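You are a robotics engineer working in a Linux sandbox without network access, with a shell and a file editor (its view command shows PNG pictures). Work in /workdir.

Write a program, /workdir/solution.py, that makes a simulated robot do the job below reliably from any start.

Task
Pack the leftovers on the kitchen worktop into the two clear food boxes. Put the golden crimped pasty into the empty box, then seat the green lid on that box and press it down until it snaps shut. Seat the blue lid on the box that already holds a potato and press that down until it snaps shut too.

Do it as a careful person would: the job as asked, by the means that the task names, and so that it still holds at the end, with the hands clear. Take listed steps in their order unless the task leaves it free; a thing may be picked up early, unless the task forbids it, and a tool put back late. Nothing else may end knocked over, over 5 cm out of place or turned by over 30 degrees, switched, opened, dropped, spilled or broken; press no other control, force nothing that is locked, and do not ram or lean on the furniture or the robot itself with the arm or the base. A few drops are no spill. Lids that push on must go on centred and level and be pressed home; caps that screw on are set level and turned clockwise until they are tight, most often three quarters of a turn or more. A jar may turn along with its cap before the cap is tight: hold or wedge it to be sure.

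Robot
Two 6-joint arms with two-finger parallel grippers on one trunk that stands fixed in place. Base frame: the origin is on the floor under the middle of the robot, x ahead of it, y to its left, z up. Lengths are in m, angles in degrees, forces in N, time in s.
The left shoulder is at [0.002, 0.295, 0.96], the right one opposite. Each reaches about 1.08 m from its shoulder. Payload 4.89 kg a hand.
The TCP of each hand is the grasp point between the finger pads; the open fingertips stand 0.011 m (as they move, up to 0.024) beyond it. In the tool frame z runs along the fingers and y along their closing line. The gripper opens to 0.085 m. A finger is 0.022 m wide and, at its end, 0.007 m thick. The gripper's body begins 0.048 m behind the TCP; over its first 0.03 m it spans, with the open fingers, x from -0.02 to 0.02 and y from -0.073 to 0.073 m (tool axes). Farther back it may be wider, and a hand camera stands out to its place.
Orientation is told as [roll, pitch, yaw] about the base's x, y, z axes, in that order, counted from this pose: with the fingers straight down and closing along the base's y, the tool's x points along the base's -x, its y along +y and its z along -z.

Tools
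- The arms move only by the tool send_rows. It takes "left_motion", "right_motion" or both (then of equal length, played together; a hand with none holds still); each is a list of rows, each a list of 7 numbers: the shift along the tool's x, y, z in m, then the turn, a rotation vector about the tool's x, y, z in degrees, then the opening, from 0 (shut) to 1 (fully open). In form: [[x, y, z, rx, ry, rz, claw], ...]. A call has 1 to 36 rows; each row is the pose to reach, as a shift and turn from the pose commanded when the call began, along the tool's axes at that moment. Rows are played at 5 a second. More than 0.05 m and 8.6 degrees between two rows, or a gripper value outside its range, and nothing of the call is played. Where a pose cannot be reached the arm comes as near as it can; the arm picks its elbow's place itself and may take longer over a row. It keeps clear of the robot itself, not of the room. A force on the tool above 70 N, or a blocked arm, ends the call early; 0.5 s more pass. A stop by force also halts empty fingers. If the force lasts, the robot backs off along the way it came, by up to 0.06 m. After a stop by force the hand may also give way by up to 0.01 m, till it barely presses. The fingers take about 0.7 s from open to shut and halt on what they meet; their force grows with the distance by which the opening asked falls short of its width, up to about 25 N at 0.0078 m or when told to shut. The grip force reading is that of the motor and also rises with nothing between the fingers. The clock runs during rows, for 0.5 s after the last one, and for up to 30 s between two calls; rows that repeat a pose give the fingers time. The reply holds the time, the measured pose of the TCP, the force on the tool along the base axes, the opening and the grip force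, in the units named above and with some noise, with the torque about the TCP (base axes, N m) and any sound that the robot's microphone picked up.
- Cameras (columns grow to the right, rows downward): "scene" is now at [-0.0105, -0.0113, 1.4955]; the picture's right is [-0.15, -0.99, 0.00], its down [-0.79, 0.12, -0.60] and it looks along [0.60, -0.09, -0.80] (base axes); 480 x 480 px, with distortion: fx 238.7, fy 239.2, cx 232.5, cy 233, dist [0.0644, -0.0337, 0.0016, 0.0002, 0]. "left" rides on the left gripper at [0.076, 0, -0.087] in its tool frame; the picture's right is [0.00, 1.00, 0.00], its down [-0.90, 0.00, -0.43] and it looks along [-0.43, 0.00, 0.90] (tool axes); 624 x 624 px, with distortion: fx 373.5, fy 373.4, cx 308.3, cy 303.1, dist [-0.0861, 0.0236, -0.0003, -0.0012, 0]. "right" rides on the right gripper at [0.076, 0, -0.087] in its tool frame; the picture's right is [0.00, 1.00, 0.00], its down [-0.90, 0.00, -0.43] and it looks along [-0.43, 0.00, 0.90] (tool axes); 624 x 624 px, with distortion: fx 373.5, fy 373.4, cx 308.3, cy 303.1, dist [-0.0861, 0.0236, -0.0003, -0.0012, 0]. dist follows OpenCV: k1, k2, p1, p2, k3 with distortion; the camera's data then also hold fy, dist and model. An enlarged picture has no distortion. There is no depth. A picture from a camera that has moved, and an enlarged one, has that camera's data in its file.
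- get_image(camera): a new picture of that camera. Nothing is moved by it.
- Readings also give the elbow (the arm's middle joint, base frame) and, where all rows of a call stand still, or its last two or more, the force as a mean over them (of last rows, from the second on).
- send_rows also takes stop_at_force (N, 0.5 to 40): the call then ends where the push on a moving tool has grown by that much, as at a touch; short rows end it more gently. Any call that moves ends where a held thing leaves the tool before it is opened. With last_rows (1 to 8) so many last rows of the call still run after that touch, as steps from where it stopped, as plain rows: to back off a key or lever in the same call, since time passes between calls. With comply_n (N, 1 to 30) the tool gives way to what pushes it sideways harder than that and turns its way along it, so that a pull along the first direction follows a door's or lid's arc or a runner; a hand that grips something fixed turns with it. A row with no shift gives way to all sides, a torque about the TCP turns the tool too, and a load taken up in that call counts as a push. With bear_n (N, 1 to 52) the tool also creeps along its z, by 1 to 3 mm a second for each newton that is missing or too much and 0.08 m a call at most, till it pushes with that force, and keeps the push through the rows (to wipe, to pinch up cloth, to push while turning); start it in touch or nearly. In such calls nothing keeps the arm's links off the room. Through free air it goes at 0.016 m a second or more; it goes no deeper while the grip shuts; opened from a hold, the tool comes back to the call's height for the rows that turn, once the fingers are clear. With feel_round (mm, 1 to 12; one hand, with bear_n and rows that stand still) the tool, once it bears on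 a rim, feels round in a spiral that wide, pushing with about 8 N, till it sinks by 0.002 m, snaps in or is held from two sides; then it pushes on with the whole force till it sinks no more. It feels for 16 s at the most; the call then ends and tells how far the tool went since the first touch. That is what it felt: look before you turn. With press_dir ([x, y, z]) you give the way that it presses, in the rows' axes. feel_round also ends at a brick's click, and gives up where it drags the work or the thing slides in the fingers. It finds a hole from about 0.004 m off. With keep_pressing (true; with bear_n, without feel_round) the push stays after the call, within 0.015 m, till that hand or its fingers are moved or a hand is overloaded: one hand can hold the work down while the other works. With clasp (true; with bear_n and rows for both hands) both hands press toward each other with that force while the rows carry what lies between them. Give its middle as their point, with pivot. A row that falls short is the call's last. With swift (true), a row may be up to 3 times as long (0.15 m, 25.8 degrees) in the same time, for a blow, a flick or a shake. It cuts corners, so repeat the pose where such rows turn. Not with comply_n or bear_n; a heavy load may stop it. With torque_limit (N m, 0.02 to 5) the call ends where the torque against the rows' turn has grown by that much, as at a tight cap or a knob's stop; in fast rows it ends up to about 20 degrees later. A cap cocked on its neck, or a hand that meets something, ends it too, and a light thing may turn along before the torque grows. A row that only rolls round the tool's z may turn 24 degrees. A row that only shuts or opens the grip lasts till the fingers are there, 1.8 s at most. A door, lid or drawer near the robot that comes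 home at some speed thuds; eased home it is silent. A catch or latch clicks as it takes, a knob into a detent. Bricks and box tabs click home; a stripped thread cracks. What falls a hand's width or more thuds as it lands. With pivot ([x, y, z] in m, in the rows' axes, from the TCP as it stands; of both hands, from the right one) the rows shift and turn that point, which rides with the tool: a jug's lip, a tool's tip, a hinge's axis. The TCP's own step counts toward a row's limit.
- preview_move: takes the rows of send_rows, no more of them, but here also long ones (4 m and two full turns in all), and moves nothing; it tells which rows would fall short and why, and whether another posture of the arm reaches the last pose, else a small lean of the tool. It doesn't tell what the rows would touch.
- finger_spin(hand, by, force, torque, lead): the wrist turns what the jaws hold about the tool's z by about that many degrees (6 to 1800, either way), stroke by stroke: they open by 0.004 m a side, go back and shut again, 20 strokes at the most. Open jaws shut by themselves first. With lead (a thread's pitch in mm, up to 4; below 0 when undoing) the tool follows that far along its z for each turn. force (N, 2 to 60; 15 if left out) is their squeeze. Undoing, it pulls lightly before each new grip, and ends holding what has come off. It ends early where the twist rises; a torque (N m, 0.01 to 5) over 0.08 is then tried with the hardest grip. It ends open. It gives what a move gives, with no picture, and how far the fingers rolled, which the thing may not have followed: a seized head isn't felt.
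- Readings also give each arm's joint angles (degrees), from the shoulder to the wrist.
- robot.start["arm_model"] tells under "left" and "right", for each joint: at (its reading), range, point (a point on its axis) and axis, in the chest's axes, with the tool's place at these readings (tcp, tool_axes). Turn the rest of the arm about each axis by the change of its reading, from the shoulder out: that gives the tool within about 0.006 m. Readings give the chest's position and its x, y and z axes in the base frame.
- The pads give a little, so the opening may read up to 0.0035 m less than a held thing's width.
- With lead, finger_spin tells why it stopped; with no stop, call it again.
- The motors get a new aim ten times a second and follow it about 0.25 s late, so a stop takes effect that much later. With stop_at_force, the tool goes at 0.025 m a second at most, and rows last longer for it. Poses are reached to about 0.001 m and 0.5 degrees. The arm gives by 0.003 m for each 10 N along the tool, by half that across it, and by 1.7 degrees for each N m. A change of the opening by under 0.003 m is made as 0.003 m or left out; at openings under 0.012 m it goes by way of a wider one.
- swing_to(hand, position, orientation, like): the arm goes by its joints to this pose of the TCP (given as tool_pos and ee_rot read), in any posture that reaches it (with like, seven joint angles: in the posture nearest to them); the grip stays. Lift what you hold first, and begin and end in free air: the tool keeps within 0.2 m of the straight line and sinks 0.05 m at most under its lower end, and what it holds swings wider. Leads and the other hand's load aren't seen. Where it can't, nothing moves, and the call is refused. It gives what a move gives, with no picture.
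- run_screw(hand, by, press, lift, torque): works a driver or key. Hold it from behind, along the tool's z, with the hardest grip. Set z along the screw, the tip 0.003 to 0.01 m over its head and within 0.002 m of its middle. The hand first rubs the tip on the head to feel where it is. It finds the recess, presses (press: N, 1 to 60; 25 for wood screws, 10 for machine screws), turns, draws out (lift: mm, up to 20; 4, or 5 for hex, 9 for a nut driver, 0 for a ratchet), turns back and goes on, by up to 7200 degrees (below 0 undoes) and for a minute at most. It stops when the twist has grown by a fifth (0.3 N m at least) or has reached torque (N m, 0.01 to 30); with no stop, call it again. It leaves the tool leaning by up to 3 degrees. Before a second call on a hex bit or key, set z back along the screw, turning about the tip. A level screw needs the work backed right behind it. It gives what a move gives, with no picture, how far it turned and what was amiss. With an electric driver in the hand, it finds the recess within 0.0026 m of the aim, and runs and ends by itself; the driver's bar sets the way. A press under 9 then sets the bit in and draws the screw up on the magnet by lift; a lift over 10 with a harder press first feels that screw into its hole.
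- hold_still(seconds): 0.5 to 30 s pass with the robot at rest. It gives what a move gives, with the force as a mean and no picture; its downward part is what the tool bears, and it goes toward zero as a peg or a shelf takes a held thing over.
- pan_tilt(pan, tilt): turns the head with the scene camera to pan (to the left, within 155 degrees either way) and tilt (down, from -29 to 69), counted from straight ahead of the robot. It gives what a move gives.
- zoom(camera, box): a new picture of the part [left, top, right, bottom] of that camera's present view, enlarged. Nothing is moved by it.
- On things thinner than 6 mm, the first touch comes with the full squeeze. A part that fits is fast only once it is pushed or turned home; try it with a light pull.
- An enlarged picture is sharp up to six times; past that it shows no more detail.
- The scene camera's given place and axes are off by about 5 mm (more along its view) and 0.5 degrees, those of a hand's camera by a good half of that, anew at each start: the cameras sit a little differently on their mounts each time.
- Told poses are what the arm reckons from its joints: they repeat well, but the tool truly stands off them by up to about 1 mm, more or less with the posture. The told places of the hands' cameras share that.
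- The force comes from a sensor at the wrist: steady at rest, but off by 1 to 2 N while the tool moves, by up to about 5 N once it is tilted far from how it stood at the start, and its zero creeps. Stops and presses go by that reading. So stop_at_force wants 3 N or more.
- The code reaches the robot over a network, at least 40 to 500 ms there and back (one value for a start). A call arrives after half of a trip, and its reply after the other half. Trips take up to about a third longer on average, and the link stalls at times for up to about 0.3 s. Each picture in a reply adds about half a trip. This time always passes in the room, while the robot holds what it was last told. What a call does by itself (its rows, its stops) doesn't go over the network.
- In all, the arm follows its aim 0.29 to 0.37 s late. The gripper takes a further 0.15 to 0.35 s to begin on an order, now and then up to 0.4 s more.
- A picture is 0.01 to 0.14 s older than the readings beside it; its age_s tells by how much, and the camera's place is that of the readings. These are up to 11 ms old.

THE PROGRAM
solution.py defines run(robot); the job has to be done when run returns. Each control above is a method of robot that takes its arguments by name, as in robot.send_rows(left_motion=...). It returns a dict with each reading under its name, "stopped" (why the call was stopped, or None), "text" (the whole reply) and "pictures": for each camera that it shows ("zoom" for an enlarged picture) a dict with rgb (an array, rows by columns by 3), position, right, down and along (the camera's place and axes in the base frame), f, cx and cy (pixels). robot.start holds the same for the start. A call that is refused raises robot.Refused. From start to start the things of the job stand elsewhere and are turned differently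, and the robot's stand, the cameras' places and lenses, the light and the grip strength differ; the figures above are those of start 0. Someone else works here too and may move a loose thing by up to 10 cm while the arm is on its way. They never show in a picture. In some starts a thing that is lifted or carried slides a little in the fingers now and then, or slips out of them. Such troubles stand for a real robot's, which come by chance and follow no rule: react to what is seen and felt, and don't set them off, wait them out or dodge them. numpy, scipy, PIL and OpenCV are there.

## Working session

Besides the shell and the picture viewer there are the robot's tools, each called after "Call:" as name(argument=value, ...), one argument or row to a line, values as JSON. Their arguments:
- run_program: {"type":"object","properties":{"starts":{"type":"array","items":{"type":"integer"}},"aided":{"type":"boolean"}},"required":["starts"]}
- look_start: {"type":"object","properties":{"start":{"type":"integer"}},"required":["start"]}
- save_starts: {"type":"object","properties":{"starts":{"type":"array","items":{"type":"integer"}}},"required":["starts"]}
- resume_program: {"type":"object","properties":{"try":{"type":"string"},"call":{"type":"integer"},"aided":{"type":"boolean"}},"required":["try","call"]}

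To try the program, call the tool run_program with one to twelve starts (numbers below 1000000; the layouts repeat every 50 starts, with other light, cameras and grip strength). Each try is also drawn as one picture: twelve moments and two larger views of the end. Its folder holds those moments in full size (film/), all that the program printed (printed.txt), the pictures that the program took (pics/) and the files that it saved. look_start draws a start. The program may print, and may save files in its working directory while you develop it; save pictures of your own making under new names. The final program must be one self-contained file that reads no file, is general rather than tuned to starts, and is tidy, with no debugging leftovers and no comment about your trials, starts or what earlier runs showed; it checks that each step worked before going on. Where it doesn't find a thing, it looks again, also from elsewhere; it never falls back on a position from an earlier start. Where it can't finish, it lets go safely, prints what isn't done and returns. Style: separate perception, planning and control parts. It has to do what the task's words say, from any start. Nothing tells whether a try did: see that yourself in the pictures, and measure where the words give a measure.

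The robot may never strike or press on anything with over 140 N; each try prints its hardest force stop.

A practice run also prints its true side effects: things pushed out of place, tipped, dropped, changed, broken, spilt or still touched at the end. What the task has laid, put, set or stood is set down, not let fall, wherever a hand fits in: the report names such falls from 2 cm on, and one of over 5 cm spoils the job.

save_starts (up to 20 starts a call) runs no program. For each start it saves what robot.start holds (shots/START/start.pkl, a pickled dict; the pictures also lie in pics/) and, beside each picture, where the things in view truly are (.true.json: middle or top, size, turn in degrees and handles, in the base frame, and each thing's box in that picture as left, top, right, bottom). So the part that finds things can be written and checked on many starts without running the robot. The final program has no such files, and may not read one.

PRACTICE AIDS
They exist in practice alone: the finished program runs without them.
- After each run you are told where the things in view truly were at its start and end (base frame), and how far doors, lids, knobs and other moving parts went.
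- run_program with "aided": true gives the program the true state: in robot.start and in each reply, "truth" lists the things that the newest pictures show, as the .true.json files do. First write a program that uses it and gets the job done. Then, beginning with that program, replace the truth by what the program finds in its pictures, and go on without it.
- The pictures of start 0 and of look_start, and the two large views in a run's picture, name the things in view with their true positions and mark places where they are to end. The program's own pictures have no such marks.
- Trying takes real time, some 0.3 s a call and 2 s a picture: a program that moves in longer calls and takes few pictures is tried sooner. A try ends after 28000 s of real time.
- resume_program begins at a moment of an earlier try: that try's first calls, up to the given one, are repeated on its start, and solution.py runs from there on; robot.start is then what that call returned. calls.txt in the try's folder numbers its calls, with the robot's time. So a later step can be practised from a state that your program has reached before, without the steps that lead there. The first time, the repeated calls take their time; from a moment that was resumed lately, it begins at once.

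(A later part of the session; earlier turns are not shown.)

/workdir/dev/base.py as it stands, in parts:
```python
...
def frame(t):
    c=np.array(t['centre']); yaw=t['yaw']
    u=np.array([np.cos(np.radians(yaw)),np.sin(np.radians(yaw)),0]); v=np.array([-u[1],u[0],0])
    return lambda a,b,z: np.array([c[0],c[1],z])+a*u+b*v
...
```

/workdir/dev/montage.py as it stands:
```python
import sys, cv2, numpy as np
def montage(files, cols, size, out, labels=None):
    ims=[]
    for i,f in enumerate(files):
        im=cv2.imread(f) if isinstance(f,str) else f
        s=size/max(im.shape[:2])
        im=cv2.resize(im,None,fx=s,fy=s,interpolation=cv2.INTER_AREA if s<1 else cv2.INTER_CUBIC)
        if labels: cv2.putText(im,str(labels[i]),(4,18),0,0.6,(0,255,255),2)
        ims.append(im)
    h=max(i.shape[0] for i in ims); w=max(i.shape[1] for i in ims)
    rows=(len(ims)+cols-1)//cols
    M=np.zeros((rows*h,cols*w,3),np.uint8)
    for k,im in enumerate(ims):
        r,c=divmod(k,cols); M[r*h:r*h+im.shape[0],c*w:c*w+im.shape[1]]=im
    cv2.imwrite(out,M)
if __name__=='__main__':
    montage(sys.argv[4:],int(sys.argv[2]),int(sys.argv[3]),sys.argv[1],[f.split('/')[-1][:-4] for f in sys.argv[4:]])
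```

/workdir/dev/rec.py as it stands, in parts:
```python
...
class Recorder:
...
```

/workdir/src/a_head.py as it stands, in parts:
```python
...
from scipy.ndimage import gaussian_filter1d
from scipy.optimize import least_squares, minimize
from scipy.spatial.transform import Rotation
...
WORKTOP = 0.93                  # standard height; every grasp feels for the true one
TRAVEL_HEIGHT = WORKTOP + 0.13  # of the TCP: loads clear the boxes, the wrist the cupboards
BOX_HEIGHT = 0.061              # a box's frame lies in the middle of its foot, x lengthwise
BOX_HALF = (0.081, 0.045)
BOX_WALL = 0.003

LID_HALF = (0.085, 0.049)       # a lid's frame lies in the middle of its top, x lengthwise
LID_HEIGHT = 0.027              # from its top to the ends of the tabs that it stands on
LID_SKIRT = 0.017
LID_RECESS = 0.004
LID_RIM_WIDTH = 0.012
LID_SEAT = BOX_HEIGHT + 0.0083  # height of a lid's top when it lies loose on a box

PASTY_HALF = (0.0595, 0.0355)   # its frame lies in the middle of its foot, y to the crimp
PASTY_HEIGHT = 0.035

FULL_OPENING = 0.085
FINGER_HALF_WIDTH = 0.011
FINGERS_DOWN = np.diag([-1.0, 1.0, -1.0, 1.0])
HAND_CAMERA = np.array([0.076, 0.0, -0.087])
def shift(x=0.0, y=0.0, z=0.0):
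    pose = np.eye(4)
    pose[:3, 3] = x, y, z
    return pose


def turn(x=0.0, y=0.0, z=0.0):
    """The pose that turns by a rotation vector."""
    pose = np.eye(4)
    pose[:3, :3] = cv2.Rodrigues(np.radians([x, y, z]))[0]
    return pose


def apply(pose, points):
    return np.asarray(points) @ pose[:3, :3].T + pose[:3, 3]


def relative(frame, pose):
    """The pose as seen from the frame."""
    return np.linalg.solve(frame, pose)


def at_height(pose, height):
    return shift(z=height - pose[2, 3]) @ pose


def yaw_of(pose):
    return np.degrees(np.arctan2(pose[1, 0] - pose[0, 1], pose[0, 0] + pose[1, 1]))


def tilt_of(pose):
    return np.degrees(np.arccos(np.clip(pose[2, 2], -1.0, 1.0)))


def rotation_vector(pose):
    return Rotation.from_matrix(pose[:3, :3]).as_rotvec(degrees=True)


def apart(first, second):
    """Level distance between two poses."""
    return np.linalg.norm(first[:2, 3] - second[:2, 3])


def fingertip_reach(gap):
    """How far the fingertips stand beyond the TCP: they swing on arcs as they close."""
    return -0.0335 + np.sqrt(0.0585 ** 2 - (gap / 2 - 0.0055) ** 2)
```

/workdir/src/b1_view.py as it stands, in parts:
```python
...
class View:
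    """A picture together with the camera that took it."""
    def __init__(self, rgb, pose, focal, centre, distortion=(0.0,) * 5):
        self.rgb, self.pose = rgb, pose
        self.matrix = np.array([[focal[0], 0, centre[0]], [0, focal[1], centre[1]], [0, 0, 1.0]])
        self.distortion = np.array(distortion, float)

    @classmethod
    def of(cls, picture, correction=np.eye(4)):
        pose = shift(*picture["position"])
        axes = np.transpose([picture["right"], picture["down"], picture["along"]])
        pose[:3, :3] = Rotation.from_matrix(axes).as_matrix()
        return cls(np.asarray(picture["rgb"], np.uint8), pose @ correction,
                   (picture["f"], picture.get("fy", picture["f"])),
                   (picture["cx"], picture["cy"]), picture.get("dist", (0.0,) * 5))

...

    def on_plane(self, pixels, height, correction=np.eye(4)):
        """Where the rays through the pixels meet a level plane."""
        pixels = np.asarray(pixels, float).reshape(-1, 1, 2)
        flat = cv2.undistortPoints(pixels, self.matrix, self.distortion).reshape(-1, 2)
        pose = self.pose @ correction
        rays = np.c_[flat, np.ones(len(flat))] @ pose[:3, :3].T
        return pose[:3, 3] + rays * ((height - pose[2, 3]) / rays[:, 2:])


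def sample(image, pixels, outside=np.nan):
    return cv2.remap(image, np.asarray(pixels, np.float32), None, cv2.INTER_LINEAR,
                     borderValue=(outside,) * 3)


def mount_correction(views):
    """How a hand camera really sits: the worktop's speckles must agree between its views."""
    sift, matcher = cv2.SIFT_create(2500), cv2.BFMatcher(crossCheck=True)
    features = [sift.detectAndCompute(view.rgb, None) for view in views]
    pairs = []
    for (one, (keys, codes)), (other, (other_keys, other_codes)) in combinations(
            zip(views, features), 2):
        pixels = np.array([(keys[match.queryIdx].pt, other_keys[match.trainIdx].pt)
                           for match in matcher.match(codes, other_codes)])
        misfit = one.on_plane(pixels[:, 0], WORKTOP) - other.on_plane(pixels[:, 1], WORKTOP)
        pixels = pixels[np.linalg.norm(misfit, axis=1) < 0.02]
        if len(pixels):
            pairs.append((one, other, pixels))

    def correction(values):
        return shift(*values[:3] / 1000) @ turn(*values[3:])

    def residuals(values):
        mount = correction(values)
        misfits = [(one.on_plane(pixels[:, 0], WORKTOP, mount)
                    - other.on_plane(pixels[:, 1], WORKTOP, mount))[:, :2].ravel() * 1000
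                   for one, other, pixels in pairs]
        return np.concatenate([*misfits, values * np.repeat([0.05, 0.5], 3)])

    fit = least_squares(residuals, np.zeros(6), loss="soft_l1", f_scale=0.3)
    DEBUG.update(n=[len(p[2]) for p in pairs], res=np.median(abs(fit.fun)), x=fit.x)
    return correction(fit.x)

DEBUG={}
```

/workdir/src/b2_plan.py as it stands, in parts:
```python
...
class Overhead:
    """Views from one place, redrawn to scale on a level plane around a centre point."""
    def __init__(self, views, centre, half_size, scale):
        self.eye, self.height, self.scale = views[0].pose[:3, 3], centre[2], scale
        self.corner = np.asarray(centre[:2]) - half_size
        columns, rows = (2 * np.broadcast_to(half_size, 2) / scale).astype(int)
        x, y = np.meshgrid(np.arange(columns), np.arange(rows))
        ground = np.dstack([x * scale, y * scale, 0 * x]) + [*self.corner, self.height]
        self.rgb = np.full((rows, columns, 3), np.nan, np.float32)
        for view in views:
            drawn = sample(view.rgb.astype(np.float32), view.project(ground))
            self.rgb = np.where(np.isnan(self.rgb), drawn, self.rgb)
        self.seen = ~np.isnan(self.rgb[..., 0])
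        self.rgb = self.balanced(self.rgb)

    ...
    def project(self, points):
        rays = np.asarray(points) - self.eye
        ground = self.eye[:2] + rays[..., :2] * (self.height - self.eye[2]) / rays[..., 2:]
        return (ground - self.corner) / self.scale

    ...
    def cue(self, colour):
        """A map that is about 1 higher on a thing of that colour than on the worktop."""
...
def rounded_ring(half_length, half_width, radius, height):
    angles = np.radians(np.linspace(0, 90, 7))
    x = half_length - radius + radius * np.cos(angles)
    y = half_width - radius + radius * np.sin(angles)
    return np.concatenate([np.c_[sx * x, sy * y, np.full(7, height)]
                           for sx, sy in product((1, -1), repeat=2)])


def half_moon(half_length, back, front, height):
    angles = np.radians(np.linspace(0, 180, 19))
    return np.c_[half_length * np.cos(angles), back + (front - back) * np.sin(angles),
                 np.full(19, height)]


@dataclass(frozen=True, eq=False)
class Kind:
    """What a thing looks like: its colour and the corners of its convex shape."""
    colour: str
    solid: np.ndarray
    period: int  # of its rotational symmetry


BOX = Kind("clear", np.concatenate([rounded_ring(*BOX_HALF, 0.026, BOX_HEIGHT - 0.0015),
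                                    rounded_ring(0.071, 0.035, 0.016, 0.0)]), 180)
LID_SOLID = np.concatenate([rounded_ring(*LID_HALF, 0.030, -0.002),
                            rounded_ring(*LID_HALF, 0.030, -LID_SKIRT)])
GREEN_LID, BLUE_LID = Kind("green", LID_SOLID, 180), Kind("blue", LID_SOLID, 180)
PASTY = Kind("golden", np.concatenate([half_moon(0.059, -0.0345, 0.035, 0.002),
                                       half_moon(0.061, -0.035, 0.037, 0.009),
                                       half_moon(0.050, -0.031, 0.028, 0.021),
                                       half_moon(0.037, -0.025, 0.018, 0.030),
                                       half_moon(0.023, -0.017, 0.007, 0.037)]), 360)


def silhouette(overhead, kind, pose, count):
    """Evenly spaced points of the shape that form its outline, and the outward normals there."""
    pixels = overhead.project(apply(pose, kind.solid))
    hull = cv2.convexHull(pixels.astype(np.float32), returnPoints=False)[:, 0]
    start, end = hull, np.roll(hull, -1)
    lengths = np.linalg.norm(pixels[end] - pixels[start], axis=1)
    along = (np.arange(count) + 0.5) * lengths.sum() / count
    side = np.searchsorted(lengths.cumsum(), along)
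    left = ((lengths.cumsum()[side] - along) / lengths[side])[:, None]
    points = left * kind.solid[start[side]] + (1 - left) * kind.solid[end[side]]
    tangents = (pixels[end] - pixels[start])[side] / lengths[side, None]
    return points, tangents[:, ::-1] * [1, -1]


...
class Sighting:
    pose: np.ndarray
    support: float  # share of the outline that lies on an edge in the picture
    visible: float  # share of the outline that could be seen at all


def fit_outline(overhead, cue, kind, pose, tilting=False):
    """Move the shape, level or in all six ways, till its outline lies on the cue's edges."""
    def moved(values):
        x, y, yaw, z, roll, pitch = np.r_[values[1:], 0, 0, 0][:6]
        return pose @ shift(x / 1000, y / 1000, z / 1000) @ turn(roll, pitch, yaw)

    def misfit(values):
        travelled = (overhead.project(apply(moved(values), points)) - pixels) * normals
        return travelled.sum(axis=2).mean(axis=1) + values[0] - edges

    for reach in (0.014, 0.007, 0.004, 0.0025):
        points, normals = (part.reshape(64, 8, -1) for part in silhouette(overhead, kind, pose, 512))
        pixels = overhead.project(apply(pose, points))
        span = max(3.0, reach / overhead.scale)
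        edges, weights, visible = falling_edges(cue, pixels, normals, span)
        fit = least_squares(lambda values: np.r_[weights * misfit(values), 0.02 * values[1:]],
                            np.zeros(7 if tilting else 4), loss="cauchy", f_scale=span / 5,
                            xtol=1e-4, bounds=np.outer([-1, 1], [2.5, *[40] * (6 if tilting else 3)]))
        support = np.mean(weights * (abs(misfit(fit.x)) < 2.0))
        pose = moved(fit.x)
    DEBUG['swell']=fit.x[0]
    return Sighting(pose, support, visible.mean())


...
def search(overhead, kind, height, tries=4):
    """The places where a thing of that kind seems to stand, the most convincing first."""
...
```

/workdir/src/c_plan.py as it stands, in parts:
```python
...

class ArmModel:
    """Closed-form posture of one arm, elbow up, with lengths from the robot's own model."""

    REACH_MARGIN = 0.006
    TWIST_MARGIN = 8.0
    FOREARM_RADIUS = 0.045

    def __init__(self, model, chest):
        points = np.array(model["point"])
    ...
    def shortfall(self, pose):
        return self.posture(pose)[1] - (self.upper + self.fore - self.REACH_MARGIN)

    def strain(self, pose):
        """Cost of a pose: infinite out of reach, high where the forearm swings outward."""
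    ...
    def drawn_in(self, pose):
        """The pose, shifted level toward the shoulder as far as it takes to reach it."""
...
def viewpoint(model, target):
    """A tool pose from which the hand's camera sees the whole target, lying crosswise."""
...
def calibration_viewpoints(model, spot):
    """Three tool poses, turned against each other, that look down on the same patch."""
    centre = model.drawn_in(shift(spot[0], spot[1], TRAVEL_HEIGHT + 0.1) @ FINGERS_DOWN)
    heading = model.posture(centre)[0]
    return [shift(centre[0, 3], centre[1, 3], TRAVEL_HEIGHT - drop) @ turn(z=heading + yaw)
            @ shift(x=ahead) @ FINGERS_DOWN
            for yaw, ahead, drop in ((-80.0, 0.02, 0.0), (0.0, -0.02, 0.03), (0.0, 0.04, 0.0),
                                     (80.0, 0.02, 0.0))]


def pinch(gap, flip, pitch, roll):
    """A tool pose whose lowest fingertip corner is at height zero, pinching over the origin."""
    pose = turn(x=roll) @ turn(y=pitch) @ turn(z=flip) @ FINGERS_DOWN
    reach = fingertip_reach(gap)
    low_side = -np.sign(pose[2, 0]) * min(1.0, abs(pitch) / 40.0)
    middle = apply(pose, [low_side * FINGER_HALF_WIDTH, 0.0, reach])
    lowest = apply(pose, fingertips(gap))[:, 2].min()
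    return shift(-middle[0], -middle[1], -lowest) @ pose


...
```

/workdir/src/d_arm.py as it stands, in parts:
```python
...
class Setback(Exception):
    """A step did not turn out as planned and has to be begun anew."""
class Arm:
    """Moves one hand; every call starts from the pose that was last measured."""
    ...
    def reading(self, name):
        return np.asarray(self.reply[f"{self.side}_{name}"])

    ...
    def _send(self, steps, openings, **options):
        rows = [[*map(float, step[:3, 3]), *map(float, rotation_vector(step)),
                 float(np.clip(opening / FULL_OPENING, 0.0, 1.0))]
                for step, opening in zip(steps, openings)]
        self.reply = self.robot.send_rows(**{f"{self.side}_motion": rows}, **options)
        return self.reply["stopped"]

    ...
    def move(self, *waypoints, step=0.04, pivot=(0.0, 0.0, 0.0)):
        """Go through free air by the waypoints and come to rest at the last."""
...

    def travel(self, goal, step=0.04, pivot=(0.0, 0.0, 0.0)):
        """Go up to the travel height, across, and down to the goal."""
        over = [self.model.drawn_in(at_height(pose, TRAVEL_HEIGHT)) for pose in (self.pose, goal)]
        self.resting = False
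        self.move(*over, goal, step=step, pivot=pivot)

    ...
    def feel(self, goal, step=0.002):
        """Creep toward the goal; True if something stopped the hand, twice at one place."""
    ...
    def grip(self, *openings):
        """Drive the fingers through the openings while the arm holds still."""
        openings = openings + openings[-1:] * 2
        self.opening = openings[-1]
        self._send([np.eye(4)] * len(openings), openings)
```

```bash
cd /workdir && python3 - <<'E'
s=open('src/b1_view.py').read()
s=s.replace('''        self.distortion = np.array(distortion, float)
''','''        self.distortion = np.array(distortion, float)
        self.hidden = np.zeros(rgb.shape[:2], np.uint8)
''').replace('''    def on_plane(''','''    def hide(self, points):
        """Ignore what lies behind a convex body."""
        hull = cv2.convexHull(self.project(points).astype(np.int32))
        cv2.fillConvexPoly(self.hidden, hull, 1)
        cv2.polylines(self.hidden, [hull], True, 1, thickness=9)

    def on_plane(''').replace('''    DEBUG.update(n=[len(p[2]) for p in pairs], res=np.median(abs(fit.fun)), x=fit.x)
''','').replace('DEBUG={}\n','\n')
open('src/b1_view.py','w').write(s)
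s=open('src/b2_plan.py').read()
s=s.replace('''            drawn = sample(view.rgb.astype(np.float32), view.project(ground))
''','''            shown = np.where(view.hidden[..., None], np.nan, view.rgb).astype(np.float32)
            drawn = sample(shown, view.project(ground))
''').replace("    DEBUG['swell']=fit.x[0]\n","")
a=s.index('@dataclass(frozen=True, eq=False)'); b=s.index('def silhouette')
s=s[:a]+'''@dataclass(frozen=True, eq=False)
class Thing:
    """What one of the things of the job looks like."""
    name: str
    colour: str
    solid: np.ndarray       # corners of its convex shape
    standing: float         # height of its frame when it stands on the worktop
    widest: float = 0.0     # height of its widest part in its frame
    period: int = 180       # of its rotational symmetry
    least_fit: float = 0.7  # share of its visible outline that has to show as an edge


BOX_SOLID = np.concatenate([rounded_ring(*BOX_HALF, BOX_CORNER, BOX_HEIGHT - 0.0015),
                            rounded_ring(0.071, 0.035, 0.016, 0.0)])
LID_SOLID = np.concatenate([rounded_ring(*LID_HALF, 0.030, -0.002),
                            rounded_ring(*LID_HALF, 0.030, -LID_SKIRT)])
PASTY_SOLID = np.concatenate([half_moon(0.059, -0.0345, 0.035, 0.002),
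                              half_moon(0.061, -0.035, 0.037, 0.009),
                              half_moon(0.050, -0.031, 0.028, 0.021),
                              half_moon(0.037, -0.025, 0.018, 0.030),
                              half_moon(0.023, -0.017, 0.007, 0.037)])

PASTY = Thing("pasty", "golden", PASTY_SOLID, WORKTOP, 0.009, period=360, least_fit=0.45)
PASTY_BOX = Thing("box for the pasty", "clear", BOX_SOLID, WORKTOP, BOX_HEIGHT)
POTATO_BOX = Thing("box with the potato", "clear", BOX_SOLID, WORKTOP, BOX_HEIGHT)
GREEN_LID = Thing("green lid", "green", LID_SOLID, WORKTOP + LID_HEIGHT)
BLUE_LID = Thing("blue lid", "blue", LID_SOLID, WORKTOP + LID_HEIGHT)
BOXES = (PASTY_BOX, POTATO_BOX)


'''+s[b:]
s=s.replace('kind','thing').replace("where a thing of that thing seems","where the thing seems")
s=s.replace('''    visible: float  # share of the outline that could be seen at all
''','''    visible: float  # share of the outline that could be seen at all

    def shows(self, thing):
        return self.support >= thing.least_fit * max(self.visible, 0.3)
''')
s+='''def holds_food(overhead, box):
    spots = apply(box, rounded_ring(0.015, 0.008, 0.008, 0.04))
    return np.nan_to_num(sample(overhead.cue("golden"), overhead.project(spots)[None])).mean() > 0.6


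def recognise(overhead, thing, places):
    """The best sighting of a thing; boxes are told apart by their last place, or their contents."""
    for sighting in search(overhead, thing, thing.standing):
        if thing not in BOXES:
            return sighting
        if all(box in places for box in BOXES):
            which = min(BOXES, key=lambda box: apart(places[box], sighting.pose))
        else:
            which = POTATO_BOX if holds_food(overhead, sighting.pose) else PASTY_BOX
        if which is thing:
            return sighting
    return Sighting(np.eye(4), 0.0, 0.0)


'''
open('src/b2_plan.py','w').write(s)

s=open('src/a_head.py').read()
s=s.replace("BOX_WALL = 0.003\n","BOX_CORNER = 0.026\n").replace('''PASTY_HALF = (0.0595, 0.0355)   # its frame lies in the middle of its foot, y to the crimp
PASTY_HEIGHT = 0.035
''','''PASTY_WIDTH = 0.069             # its frame lies in the middle of its foot, y to the crimp
''').replace("least_squares, minimize","least_squares")
s+='''def finger_solids(gap):
    """Corners of the two fingers with their linkages, in the tool's frame."""
    tip = fingertip_reach(gap)
    profile = [(0.011, gap / 2, tip), (0.011, gap / 2 + 0.007, tip),
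               (0.011, gap / 2 + 0.015, tip - 0.012), (0.018, gap / 2 + 0.024, tip - 0.038),
               (0.020, gap / 4 + 0.052, -0.048), (0.020, gap / 2, -0.048)]
    return [np.array([(sx * x, sy * y, z) for x, y, z in profile for sx in (1, -1)])
            for sy in (1, -1)]


def outside_box(points, box):
    """How far points lie outside the rim of a box as seen from above; negative inside."""
    beyond = abs(apply(np.linalg.inv(box), points)[:, :2]) - BOX_HALF + BOX_CORNER
    return np.linalg.norm(beyond.clip(0), axis=1) - BOX_CORNER


'''
open('src/a_head.py','w').write(s)

s=open('src/c_plan.py').read()
s=s[:s.index('def pinch(')]
s=s.replace('"""Three tool poses, turned','"""Tool poses, turned')
s+='''def pinch(gap, flip, pitch):
    """A tool pose that pinches along y over the origin, its lowest corner at height zero."""
    pose = turn(y=pitch) @ turn(z=flip) @ FINGERS_DOWN
    low_side = -np.sign(pose[2, 0]) * min(1.0, abs(pitch) / 40.0)
    middle = apply(pose, [low_side * FINGER_HALF_WIDTH, 0.0, fingertip_reach(gap)])
    lowest = apply(pose, finger_solids(gap)[0])[:, 2].min()
    return shift(-middle[0], -middle[1], -lowest) @ pose


def lean_of(tool):
    return tilt_of(tool @ FINGERS_DOWN)


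def holds_on(thing):
    """The ways to hold a thing, as tool poses in its frame; leaning ones reach farther."""
    if thing is PASTY:
        return [pinch(PASTY_WIDTH, flip, pitch)
                for flip, pitch in product((0, 180), range(-24, 25, 6))]
    rim = LID_HALF[1] - LID_RIM_WIDTH / 2
    return [shift(0.0, side * rim, -LID_RECESS) @ pinch(LID_RIM_WIDTH, flip, pitch)
            for side, flip, pitch in product((1, -1), (0, 180), range(-54, 55, 6))]


def seats_in(box, thing):
    """The poses in which a thing may be let go in or on a box."""
    height = BOX_HEIGHT if thing is PASTY else LID_SEAT
    return [box @ shift(z=height) @ turn(z=half_turn) for half_turn in (0, 180)]


def access_cost(model, tool, gap, boxes=()):
    """Cost of coming down on a pose: infinite if it is out of reach or a box is in the way."""
    corners = apply(tool, np.concatenate(finger_solids(gap)))
    low = corners[corners[:, 2] < WORKTOP + BOX_HEIGHT + 0.002]
    if any((outside_box(low, box) < 0.002).any() for box in boxes):
        return np.inf
    if apply(tool, HAND_CAMERA)[2] < WORKTOP + BOX_HEIGHT + 0.025:
        return np.inf
    return max(model.strain(tool), model.strain(shift(z=HOVER) @ tool)) + 0.25 * lean_of(tool)


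def best_seat(model, thing, hold, box):
    return min(seats_in(box, thing), key=lambda seat: access_cost(model, seat @ hold, 0.0))


def plan_transfer(models, thing, box, places):
    """The arm and the hold with which a thing goes best to its box; None if there is none."""
    boxes = [places[box] for box in BOXES]
    gap = FULL_OPENING if thing is PASTY else RIM_OPENING
    options = []
    for (side, model), hold in product(models.items(), holds_on(thing)):
        seat = best_seat(model, thing, hold, places[box])
        options.append((access_cost(model, places[thing] @ hold, gap, boxes)
                        + access_cost(model, seat @ hold, gap), side, hold))
    cost, side, hold = min(options, key=lambda option: option[0])
    return (side, hold) if np.isfinite(cost) else None


def plan_press(model, lid, tool):
    """A tool pose with the shut fingers on the middle of a lid, turned little from the tool's."""
    options = [lid @ shift(z=-LID_RECESS) @ turn(z=yaw) @ pinch(0.0, 0, pitch)
               for yaw, pitch in product(range(0, 360, 30), range(-30, 31, 5))]
    return min(options, key=lambda pose: access_cost(model, pose, 0.0)
               + np.linalg.norm(rotation_vector(relative(tool, pose))) / 60.0)


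def peek_pose(model, seat, hold):
    """A tool pose beside the seat, from which the camera sees the box past the load."""
    sides = [-np.sign(hold[1, 3])] if abs(hold[1, 3]) > 0.02 else [1.0, -1.0]
    options = [at_height(seat @ shift(y=0.065 * side) @ hold, TRAVEL_HEIGHT) for side in sides]
    return model.drawn_in(min(options, key=model.shortfall))


'''
s=s.replace('class ArmModel:','''HOVER = 0.025       # the last of every approach goes straight down
RIM_OPENING = 0.03  # with which the fingers straddle a lid's rim


class ArmModel:''')
open('src/c_plan.py','w').write(s)
E
cat > src/e_job.py <<'E'
class Eyes:
    """Takes the pictures, and keeps what is known of the hand cameras' mounts."""

    HEAD_TILES = [(left, 0.31, 0.35) for left in (0.02, 0.325, 0.63)]
    HAND_TILES = [(left, top, 0.52) for left, top in product((0.0, 0.48), repeat=2)]

    def __init__(self, robot):
        self.robot = robot
        self.mounts = {}

    def view(self, camera):
        picture = self.robot.get_image(camera=camera)["pictures"][camera]
        return View.of(picture, self.mounts.get(camera, np.eye(4)))

    def calibrate(self, arm, spot):
        views = []
        for pose in calibration_viewpoints(arm.model, spot):
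            arm.travel(pose)
            views.append(self.view(arm.side))
        self.mounts[arm.side] = mount_correction(views)

    def panorama(self, camera, pan):
        """All the worktop within reach, pieced together from enlarged pictures."""
        if camera == "scene":
            self.robot.pan_tilt(pan=pan, tilt=42)
        size = len(self.robot.start["pictures"][camera]["rgb"])
        views = []
        for left, top, side in self.HEAD_TILES if camera == "scene" else self.HAND_TILES:
            box = [int(size * edge) for edge in (left, top, left + side, top + side)]
            views.append(View.of(self.robot.zoom(camera=camera, box=box)["pictures"]["zoom"]))
        return Overhead(views, (0.72, 0.01 * pan, WORKTOP + 0.02), (0.52, 0.65), 0.0015)

    def close_up(self, arm, centre, hidden=()):
        view = self.view(arm.side)
        for body in (*apply(arm.pose, finger_solids(arm.gap)), *hidden):
            view.hide(body)
        return Overhead([view], centre, 0.18, 0.0005)


@dataclass
class Load:
    thing: Thing
    hold: np.ndarray      # the tool's pose in the thing's frame
    taken_at: np.ndarray  # the tool's pose when it gripped


class Packer:
    """The steps of the job. One arm works at a time while the other rests."""

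    def __init__(self, robot):
        self.arms = {side: Arm(robot, side) for side in ("left", "right")}
        self.models = {side: arm.model for side, arm in self.arms.items()}
        self.arm = self.arms["right"]
        self.eyes = Eyes(robot)
        self.places = {}
        self.load = None

    # ---- looking

    def survey(self, *things):
        """Find things from afar, from further places as long as one of them is doubtful."""
        for arm in self.arms.values():
            if arm is not self.arm or not self.load:
                arm.rest()
        best = {thing: Sighting(np.eye(4), 0.0, 0.0) for thing in things}
        hands = [(side, 0) for side, arm in self.arms.items() if arm.resting]
        for camera, pan in (("scene", 0), *hands, ("scene", 30), ("scene", -30)):
            doubtful = [thing for thing in things if best[thing].support < 0.76]
            if not doubtful:
                break
            overhead = self.eyes.panorama(camera, pan)
            for thing in doubtful:
                best[thing] = max(best[thing], recognise(overhead, thing, self.places),
                                  key=lambda sighting: sighting.support)
        for thing, sighting in best.items():
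            if sighting.support < 0.5:
                raise Setback(f"the {thing.name} is not to be seen")
            self.places[thing] = sighting.pose

    def use(self, side):
        """Make this the working arm."""
        if self.arm.side != side:
            self.arm.rest()
        self.arm = self.arms[side]
        if side not in self.eyes.mounts:
            self.eyes.calibrate(self.arm, np.mean([pose[:2, 3] for pose in self.places.values()], 0))

    def inspect(self, thing):
        """Measure a thing from close above, following it if it has been moved."""
        for _ in range(4):
            target = self.places[thing] @ shift(z=thing.widest)
            self.arm.opening = FULL_OPENING
            self.arm.travel(viewpoint(self.arm.model, target))
            overhead = self.eyes.close_up(self.arm, target[:3, 3])
            sighting = recognise(overhead, thing, self.places)
            if not sighting.shows(thing):
                self.survey(thing)
                continue
            self.places[thing] = sighting.pose
            if sighting.visible > 0.85:
                return overhead
        raise Setback(f"the {thing.name} could not be measured")

    def check_load(self):
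        """Measure how the load lies in the fingers."""
        thing, tool = self.load.thing, self.arm.pose
        expected = tool @ np.linalg.inv(self.load.hold)
        overhead = self.eyes.close_up(self.arm, apply(expected, (0.0, 0.0, thing.widest)))
        sighting = fit_outline(overhead, overhead.cue(thing.colour), thing, expected, tilting=True)
        if not sighting.shows(thing):
            raise Setback(f"the {thing.name} has slipped")
        self.load.hold = relative(sighting.pose, tool)

    # ---- carrying

    def fetch(self, thing, box):
        """Measure a thing and its box, then pick the thing up in a way that suits the box."""
        plan = plan_transfer(self.models, thing, box, self.places)
        self.use(plan[0] if plan else min(self.models, key=lambda side: self.models[side].shortfall(
            self.places[thing] @ FINGERS_DOWN)))
        self.inspect(box)
        self.inspect(thing)
        plan = (plan_transfer({self.arm.side: self.arm.model}, thing, box, self.places)
                or plan_transfer(self.models, thing, box, self.places))
        if not plan:
            raise Setback(f"the {thing.name} cannot be gripped where it lies")
        self.use(plan[0])
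        grasp = self.places[thing] @ plan[1]
        (self.grip_pasty if thing is PASTY else self.grip_lid)(grasp)
        felt = shift(z=self.arm.pose[2, 3] - grasp[2, 3]) @ self.places[thing]
        self.load = Load(thing, relative(felt, self.arm.pose), self.arm.pose)
        self.arm.move(shift(z=HOVER) @ self.arm.pose, step=0.005)
        self.check_load()

    def touch_down(self, grasp, opening):
        """Come down on a grasp till the open fingers touch, which has to be where expected."""
        arm = self.arm
        arm.opening = opening
        arm.travel(shift(z=HOVER + 0.015) @ grasp)
        arm.move(shift(z=HOVER + 0.012) @ grasp)
        if not arm.feel(shift(z=-0.012) @ grasp):
            raise Setback("the fingers touched nothing")

    def grip_pasty(self, grasp):
        arm = self.arm
        self.touch_down(grasp, FULL_OPENING)
        swing = fingertip_reach(PASTY_WIDTH) - fingertip_reach(FULL_OPENING)
        arm.settle(shift(z=0.001) @ arm.pose @ shift(z=-swing))
        arm.grip(0.081, 0.077, 0.074, 0.071)
        arm.grip(0.0678)

    def grip_lid(self, grasp):
        arm = self.arm
        self.touch_down(grasp, RIM_OPENING)
        swing = fingertip_reach(LID_RIM_WIDTH) - fingertip_reach(RIM_OPENING)
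        arm.settle(shift(z=0.0001) @ arm.pose @ shift(z=-swing))
        arm.grip(*np.linspace(RIM_OPENING, 0.0, 10)[1:])
        if abs(arm.gap - LID_RIM_WIDTH) > 0.002:
            raise Setback("the fingers missed the lid's rim")

    def bring_over(self, box):
        """Carry the load to its box, look at both once more, and return the seat."""
        arm, load = self.arm, self.load
        for _ in range(5):
            before = self.places[box]
            seat = best_seat(arm.model, load.thing, load.hold, before)
            arm.travel(peek_pose(arm.model, seat, load.hold), step=0.02)
            self.check_load()
            carried = apply(arm.pose @ np.linalg.inv(load.hold), load.thing.solid)
            overhead = self.eyes.close_up(arm, apply(before, (0.0, 0.0, BOX_HEIGHT)), [carried])
            sighting = fit_outline(overhead, overhead.cue(box.colour), box, before)
            if sighting.shows(box) and apart(sighting.pose, before) < 0.002:
                return seat
            sighting = recognise(overhead, box, self.places)
            if sighting.shows(box):
                self.places[box] = sighting.pose
            else:
                self.survey(box)
        raise Setback(f"the {box.name} could not be measured past the load")

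    # ---- the steps

    def pack_pasty(self):
        self.fetch(PASTY, PASTY_BOX)
        arm = self.arm
        tool = self.bring_over(PASTY_BOX) @ self.load.hold
        arm.move(shift(z=HOVER) @ tool, step=0.02)
        arm.move(shift(z=0.01) @ tool, step=0.005)
        arm.feel(shift(z=-0.002) @ tool)
        arm.grip(0.072)
        arm.grip(0.072)
        self.load = None
        arm.move(shift(z=HOVER) @ arm.pose, step=0.005)
        self.inspect(PASTY_BOX)

    def seat_lid(self, lid, box):
        self.fetch(lid, box)
        arm = self.arm
        seat = self.bring_over(box)
        tool = seat @ self.load.hold
        arm.move(shift(z=HOVER + 0.005) @ tool, step=0.02)
        arm.settle(shift(z=HOVER - 0.003) @ tool)
        self.check_load()
        tool = seat @ self.load.hold
        arm.settle(shift(z=HOVER - 0.003) @ tool)
        touched = arm.feel(shift(z=-0.004) @ tool)
        self.check_load()
        arm.grip(0.016, 0.02, 0.024)
        self.load = None
        arm.move(shift(z=HOVER) @ arm.pose, step=0.005)
        self.places[lid] = seat

    def press_lid(self, lid):
        arm = self.arm
        press = plan_press(arm.model, self.places[lid], arm.pose)
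        arm.grip(0.0)
        arm.move(shift(z=0.015) @ press)
        arm.feel(shift(z=-0.004) @ press)
        snapped = arm.press(58.0)
        arm.move(shift(z=HOVER) @ press, step=0.005)
        if not snapped:
            raise Setback("the lid did not snap")

    def close_box(self, lid, box):
        self.seat_lid(lid, box)
        self.press_lid(lid)


def run(robot):
    packer = Packer(robot)
    packer.survey(PASTY, PASTY_BOX, POTATO_BOX, GREEN_LID, BLUE_LID)
    packer.pack_pasty()
    packer.close_box(GREEN_LID, PASTY_BOX)
    packer.close_box(BLUE_LID, POTATO_BOX)
    packer.arm.rest()
    robot.get_image(camera="scene")
E
python3 - <<'E'
s=open('/workdir/src/d_arm.py').read().rstrip()+'\n'
s=s.replace('''    def travel(''','''    def settle(self, goal):
        """Go a short way and correct what the joints' friction leaves undone."""
        for _ in range(3):
            self.move(goal, step=0.01)
            if np.linalg.norm(goal[:3, 3] - self.pose[:3, 3]) < 0.0004:
                break

    def travel(''')
s+='''
    def press(self, limit):
        """Press down harder and harder, up to the limit; True as soon as something snaps."""
        rest = self.reading("wrist_force")[2]
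        for _ in range(15):
            step = relative(self.pose, shift(z=-0.001) @ self.pose)
            stopped = self._send([step, step @ step, step @ step @ step], [self.opening] * 3)
            if "snap" in self.reply.get("heard", ""):
                return True
            if stopped or self.reading("wrist_force")[2] - rest > limit:
                break
        return False


'''
open('/workdir/src/d_arm.py','w').write(s)
E
cat > dev/trace.py <<'E'


# ---- dev tracing
def _p(pose): return '[%.4f %.4f %.4f y%.1f t%.1f]'%(*pose[:3,3],yaw_of(pose),tilt_of(pose))
def _rel(a,b):
    r=relative(a,b); return '(%.1f %.1f %.1f mm; %.1f %.1f %.1f deg)'%(*(r[:3,3]*1e3),*rotation_vector(r))
def _wrap(cls,name,after):
    f=getattr(cls,name)
    def g(self,*a,**k):
        r=f(self,*a,**k); after(self,r,*a); return r
    setattr(cls,name,g)
def _say(*a): print('  [%d]'%R.n,*a)
def _st(a): return 'z %.4f gap %.4f g %.1f F %s'%(a.pose[2,3],a.gap,a.reading('grasp_force'),a.reading('wrist_force'))
def _dw(a,goal): return np.round((a.pose[:3,3]-goal[:3,3])*1e3,1)
_wrap(Arm,'feel',lambda s,r,goal,*a:_say('feel',r,_dw(s,goal),_st(s)))
_wrap(Arm,'grip',lambda s,r,*a:_say('grip %.4f'%a[-1],_st(s)))
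_wrap(Arm,'settle',lambda s,r,goal:_say('settle',_dw(s,goal),_st(s)))
_wrap(Arm,'press',lambda s,r,*a:_say('press',r,_st(s)))
def _truth(thing,pose):
    n={'clear':'food box','golden':'pasty'}.get(thing.colour,'lid')
    ts=[t for t in R.truth if t['name']==n]
    if not ts: return ''
    t=min(ts,key=lambda t:np.linalg.norm(np.array(t['centre'][:2])-pose[:2,3]))
    return 'TRUE %s y%s t%s %s'%(t['centre'],t.get('yaw'),t.get('tilt'),t.get('foot_top_z'))
_rec=recognise
def recognise(o,thing,*a):
    s=_rec(o,thing,*a); _say('see',thing.name,'%.2f/%.2f'%(s.support,s.visible),_p(s.pose),_truth(thing,s.pose)); return s
_fit=fit_outline
import sys
def fit_outline(*a,**k):
    s=_fit(*a,**k); who=sys._getframe(1).f_code.co_name
    if not who.startswith('<') and who not in('search','recognise'):
        thing=[x for x in a if isinstance(x,Thing)][0]; pose=[x for x in a if isinstance(x,np.ndarray) and x.shape==(4,4)][0]
        _say(who,thing.name,'%.2f/%.2f'%(s.support,s.visible),_rel(pose,s.pose),_p(s.pose),_truth(thing,s.pose))
    return s
_run=run
def run(robot):
    global R
    R=Recorder(robot)
    try: _run(R)
    except Setback as e: print('SETBACK',e)
    for t in R.truth:
        if t['name'] in('pasty','lid','food box'): print('END',t['name'],t['centre'],t.get('yaw'),t.get('tilt'),t.get('foot_top_z'))
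E
cat > dev/build.sh <<'E'
#!/bin/sh
# usage: build.sh [dev files...]   (no arguments: the final program)
cd /workdir
cat src/*.py "$@" > solution.py
E
chmod +x dev/build.sh; dev/build.sh dev/rec.py dev/trace.py; python3 -c "import solution"
```

```text
(no output)
```

Call:
run_program(
  starts=[0],
  aided=true,
)

```text
start 0: the program ran to its end; ended at 201 s after 98 calls; force stops 0; side effects: food box/cap is still touched; picture: runs/020_start0/film.png
truly, at the start (base frame, m): pasty middle [0.737, 0.054, 0.947], turned 20.0 degrees; food box middle [0.577, -0.132, 0.96], turned -94.0 degrees; food box middle [0.481, 0.052, 0.96], turned -94.0 degrees; baking potato middle [0.481, 0.052, 0.959], turned -94.0 degrees; lid middle [0.501, 0.221, 0.948], turned -94.0 degrees; lid middle [0.45, -0.287, 0.948], turned -94.0 degrees
truly, at the end (base frame, m): pasty middle [0.573, -0.131, 0.962], turned 90.0 degrees; food box middle [0.578, -0.132, 0.96], turned -96.0 degrees; food box middle [0.481, 0.052, 0.96], turned -94.0 degrees; lid middle [0.576, -0.13, 0.996], turned -96.0 degrees; baking potato middle [0.481, 0.052, 0.959], turned -94.0 degrees; top north units drawer middle [0.642, 0.038, 0.805], slid to 0.0 (shut 0.0, open 0.475); saucepan lid middle [0.634, -0.497, 1.045], turned -154.0 degrees; lid middle [0.501, 0.221, 0.948], turned -94.0 degrees; saucepan middle [0.56, -0.534, 0.979], turned -154.0 degrees; second north units drawer middle [0.642, 0.038, 0.655], slid to 0.0 (shut 0.0, open 0.475); baking potato middle [0.684, 0.26, 0.954], turned -94.0 degrees; third cooker-side wall cupboard cupboard door middle [0.702, -0.32, 1.678], turned to 0.0 degrees (shut 0.0, open 94.0); dial middle [0.86, 0.199, 0.978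], turned to 0.0 degrees (shut 0.0, open 355.0); kitchen timer middle [0.86, 0.199, 0.947], turned -94.0 degrees
truly, parts that move: third cooker-side wall cupboard cupboard door turns from 0 (shut) to 94 (open) degrees: 0 at the start, 0 to 0 on the way, 0 at the end; top north units drawer slides from 0 (shut) to 475 (open) mm: 0 at the start, 0 to 0 on the way, 0 at the end; dial turns from 0 (shut) to 355 (open) degrees: 0 at the start, 0 to 0 on the way, 0 at the end; second north units drawer slides from 0 (shut) to 475 (open) mm: 0 at the start, 0 to 0 on the way, 0 at the end; pressure cooker stop button slides from 0 (shut) to 3 (open) mm: -0 at the start, -0 to -0 on the way, -0 at the end; third north units drawer slides from 0 (shut) to 475 (open) mm: 0 at the start, 0 to 0 on the way, 0 at the end
 -0.1329 0.9300 y86.1 t0.0] TRUE [0.577, -0.132, 0.96] y-94.0 t0 [0.93, 0.991]
  [35] feel False [-0.2 -0.   0.4] z 1.0115 gap 0.0691 g 2.8 F [ 0.  -0.5 -1.2]
  [36] grip 0.0720 z 1.0115 gap 0.0720 g 0.1 F [-0.3 -0.7  0.6]
  [37] grip 0.0720 z 1.0115 gap 0.0720 g 0.2 F [ 0.1 -0.2  0.4]
  [40] see box for the pasty 0.93/1.00 [0.5779 -0.1316 0.9300 y83.7 t0.0] TRUE [0.577, -0.131, 0.96] y-96.0 t0 [0.93, 0.991]
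  [51] see box for the pasty 0.96/1.00 [0.5780 -0.1315 0.9300 y84.1 t0.0] TRUE [0.577, -0.131, 0.96] y-96.0 t0 [0.93, 0.991]
  [53] see green lid 0.93/1.00 [0.4503 -0.2877 0.9570 y86.4 t0.0] TRUE [0.45, -0.287, 0.948] y-94.0 t0 [0.94, 0.957]
  [57] feel True [-0.1 -0.2 11. ] z 0.9770 gap 0.0295 g 0.1 F [-0.3  0.5  0.4]
  [60] settle [ 0.4 -0.5 -0.6] z 0.9773 gap 0.0295 g 0.0 F [ 0.3 -0.2 -0.1]
  [61] grip 0.0000 z 0.9779 gap 0.0121 g 15.7 F [-0.3 -0.1  2.9]
  [63] check_load green lid 0.39/0.42 (-1.2 -3.4 0.7 mm; 6.8 0.3 -0.3 deg) [0.4535 -0.2888 0.9826 y86.1 t6.9] TRUE [0.45, -0.287, 0.973] y-94.0 t0 [0.965, 0.982]
  [65] check_load green lid 0.41/0.42 (0.1 0.9 -1.6 mm; -2.9 0.3 -0.5 deg) [0.6422 -0.1379 1.0441 y83.5 t3.0] TRUE [0.641, -0.136, 1.036] y-96.0 t7 [1.021, 1.052]
  [66] bring_over box for the pasty 0.29/0.39 (-0.1 -0.0 0.0 mm; 0.0 0.0 0.1 deg) [0.5780 -0.1316 0.9300 y84.2 t0.0] TRUE [0.577, -0.131, 0.96] y-96.0 t0 [0.93, 0.991]
  [70] settle [-0.4  0.3  0.1] z 1.0400 gap 0.0121 g 15.8 F [0.2 0.1 0.2]
  [71] check_load green lid 0.41/0.42 (-0.2 -0.7 -0.5 mm; -0.1 -0.6 0.5 deg) [0.5783 -0.1314 1.0208 y84.6 t0.7] TRUE [0.576, -0.129, 1.013] y-95.0 t4 [1.001, 1.026]
  [74] settle [-0.9  0.5 -0.7] z 1.0398 gap 0.0121 g 15.3 F [ 0.  -0.4 -0.1]
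  [78] feel True [-0.3 -0.   9.9] z 1.0244 gap 0.0121 g 15.5 F [-0.3 -0.5  1.2]
  [79] check_load green lid 0.42/0.42 (0.3 0.7 -4.4 mm; -8.2 0.7 0.8 deg) [0.5771 -0.1309 1.0008 y85.0 t8.2] TRUE [0.575, -0.129, 0.999] y-96.0 t6 [0.984, 1.014]
  [80] grip 0.0240 z 1.0245 gap 0.0245 g 0.1 F [0.1 0.  0.4]
  [82] grip 0.0000 z 1.0489 gap 0.0000 g 18.3 F [ 0.1 -0.1 -0.6]
  [85] feel True [ 0.3 -0.4 11.2] z 1.0272 gap 0.0000 g 18.7 F [-0.2 -0.1  1.4]
  [97] press False z 1.0255 gap 0.0000 g 15.2 F [-3.4  1.6 63.3]
SETBACK the lid did not snap
END pasty [0.572, -0.131, 0.963] 90.0 24 [0.924, 1.001]
END food box [0.578, -0.131, 0.96] -96.0 0 [0.93, 0.991]
END food box [0.481, 0.052, 0.96] -94.0 0 [0.93, 0.991]
END lid [0.575, -0.129, 0.999] -96.0 6 [0.984, 1.014]
END lid [0.501, 0.221, 0.948] -94.0 0 [0.94, 0.957]
```

```bash
cd /workdir
head -16 runs/020_start0/printed.txt; ls runs/020_start0/pics/*.png | tr '\n' ' ' | sed 's#runs/020_start0/pics/##g'; python3 dev/montage.py view/m.png 4 480 $(ls runs/020_start0/pics/0[23][0-9]_*.png runs/020_start0/pics/040*.png | tail -4) runs/020_start0/pics/0{63,65,71,79}*.png
```

```text
  [6] see pasty 0.92/1.00 [0.7475 0.0550 0.9300 y19.7 t0.0] TRUE [0.737, 0.054, 0.947] y20.0 t0 [0.93, 0.965]
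  [6] see box for the pasty 0.83/1.00 [0.5821 -0.1341 0.9300 y86.3 t0.0] TRUE [0.577, -0.132, 0.96] y-94.0 t0 [0.93, 0.991]
  [6] see box with the potato 0.86/1.00 [0.4847 0.0529 0.9300 y86.4 t0.0] TRUE [0.481, 0.052, 0.96] y-94.0 t0 [0.93, 0.991]
  [6] see green lid 1.00/1.00 [0.4517 -0.2894 0.9570 y86.6 t0.0] 
  [6] see blue lid 0.91/1.00 [0.5037 0.2232 0.9570 y86.1 t0.0] 
  [16] see box for the pasty 0.98/1.00 [0.5769 -0.1328 0.9300 y86.1 t0.0] TRUE [0.577, -0.132, 0.96] y-94.0 t0 [0.93, 0.991]
  [18] see pasty 0.66/1.00 [0.7374 0.0531 0.9300 y19.9 t0.0] TRUE [0.737, 0.054, 0.947] y20.0 t0 [0.93, 0.965]
  [22] feel True [-0.6  0.2  6.8] z 0.9421 gap 0.0851 g 0.1 F [-0.2 -0.3  1.4]
  [25] settle [ 0.2 -0.3  0.4] z 0.9490 gap 0.0851 g 0.1 F [-0.6  0.  -0.1]
  [26] grip 0.0710 z 0.9491 gap 0.0713 g 0.7 F [-0.8  0.6  0.3]
  [27] grip 0.0678 z 0.9492 gap 0.0691 g 3.2 F [-0.4 -0.3  2.3]
  [29] check_load pasty 0.55/0.72 (1.6 0.9 -3.1 mm; 3.0 2.3 -1.6 deg) [0.7382 0.0545 0.9531 y18.3 t3.8] TRUE [0.737, 0.054, 0.972] y20.0 t1 [0.953, 0.99]
  [31] check_load pasty 0.46/0.72 (1.3 0.5 -1.7 mm; 0.3 -1.0 -0.1 deg) [0.5122 -0.1267 1.0375 y85.8 t1.2] TRUE [0.512, -0.13, 1.057] y88.0 t4 [1.035, 1.079]
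  [32] bring_over box for the pasty 0.42/0.48 (-0.2 0.2 0.0 mm; 0.0 0.0 0.0 deg) [0.5767 -0.1329 0.9300 y86.1 t0.0] TRUE [0.577, -0.132, 0.96] y-94.0 t0 [0.93, 0.991]
  [35] feel False [-0.2 -0.   0.4] z 1.0115 gap 0.0691 g 2.8 F [ 0.  -0.5 -1.2]
  [36] grip 0.0720 z 1.0115 gap 0.0720 g 0.1 F [-0.3 -0.7  0.6]
000_left.png 000_right.png 000_scene.png 005_zoom.png 006_zoom.png 007_zoom.png 010_right.png 012_right.png 015_right.png 017_right.png 020_right.png 022_right.png 037_right.png 040_right.png 041_right.png 052_right.png 057_left.png 059_left.png 062_left.png 064_left.png 067_left.png 070_left.png 083_left.png 086_left.png 087_left.png 092_left.png 102_left.png [ WARN:0@0.060] global loadsave.cpp:275 findDecoder imread_('runs/020_start0/pics/063*.png'): can't open/read file: check file path/integrity
Traceback (most recent call last):
  File "/workdir/dev/montage.py", line 17, in <module>
    montage(sys.argv[4:],int(sys.argv[2]),int(sys.argv[3]),sys.argv[1],[f.split('/')[-1][:-4] for f in sys.argv[4:]])
    ~~~~~~~^^^^^^^^^^^^^^^^^^^^^^^^^^^^^^^^^^^^^^^^^^^^^^^^^^^^^^^^^^^^^^^^^^^^^^^^^^^^^^^^^^^^^^^^^^^^^^^^^^^^^^^^^^
  File "/workdir/dev/montage.py", line 6, in montage
    s=size/max(im.shape[:2])
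               ^^^^^^^^
AttributeError: 'NoneType' object has no attribute 'shape'
```

View /workdir/view/m.png

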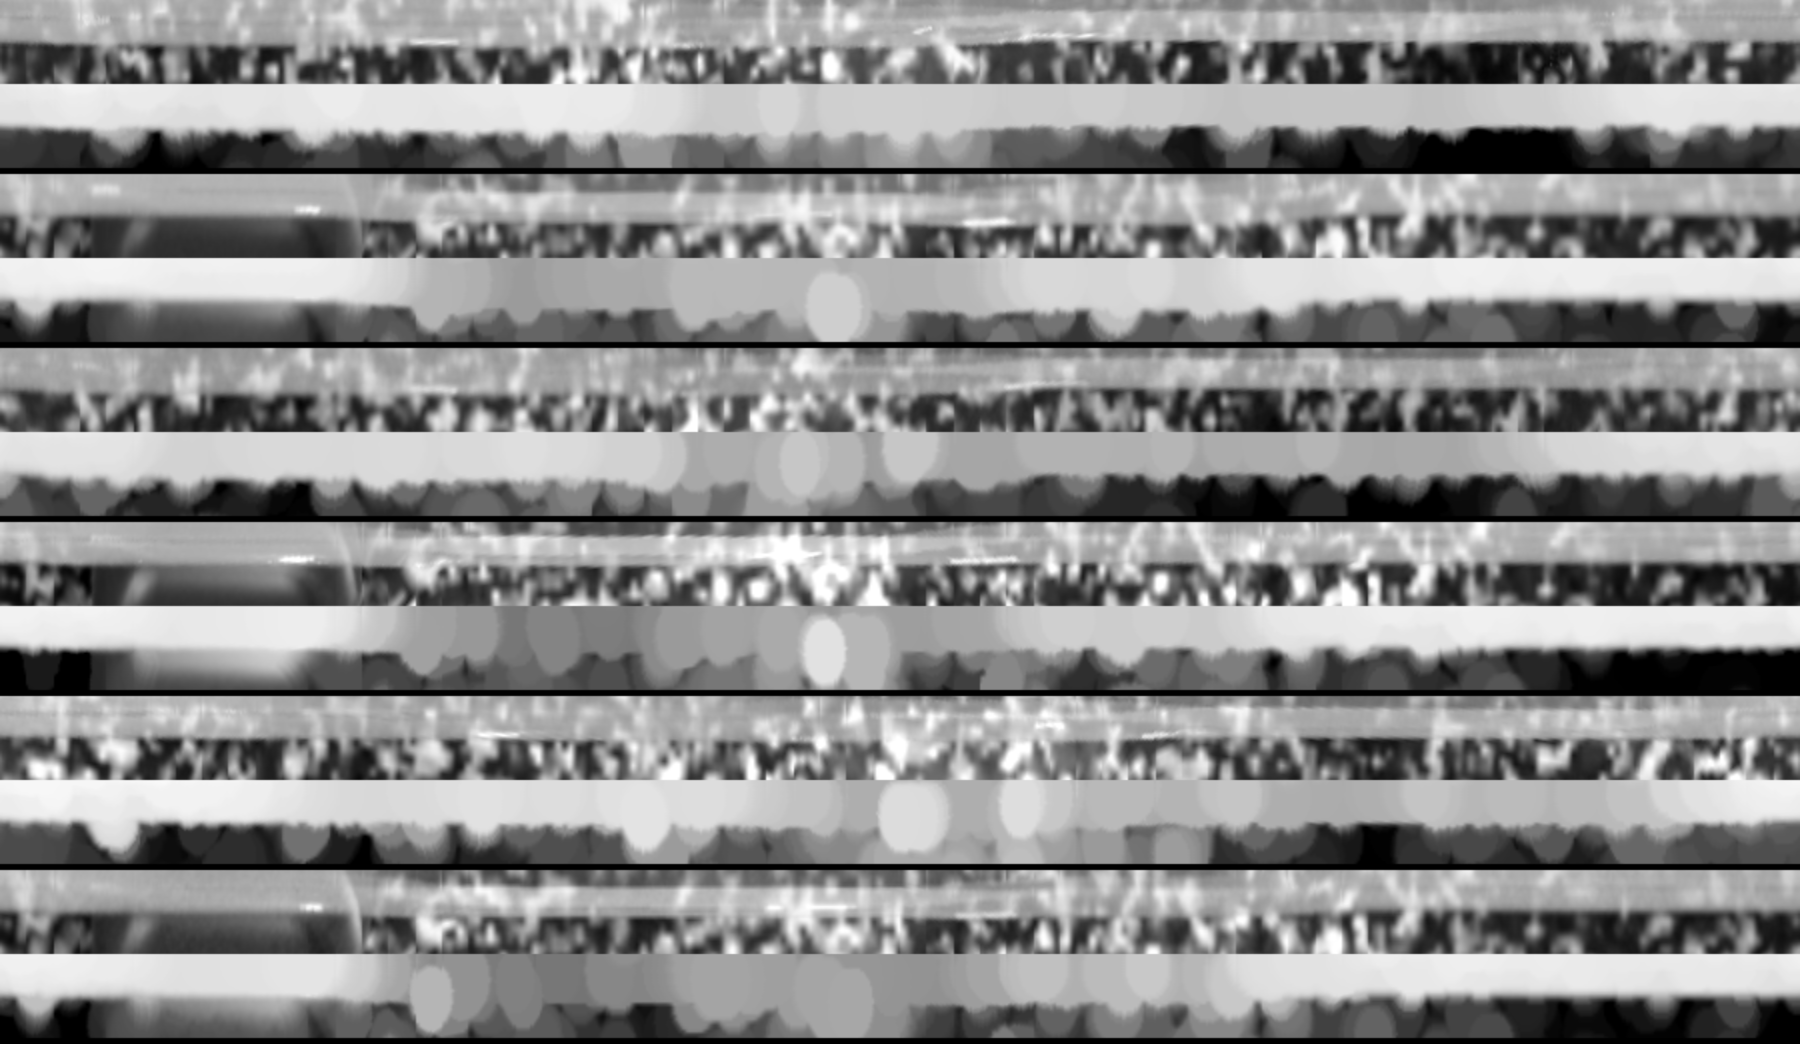

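```bash
cd /workdir && python3 dev/montage.py view/m.png 3 520 runs/020_start0/pics/{037,041,052,083,087,102}*.png
```

```text
(no output)
```

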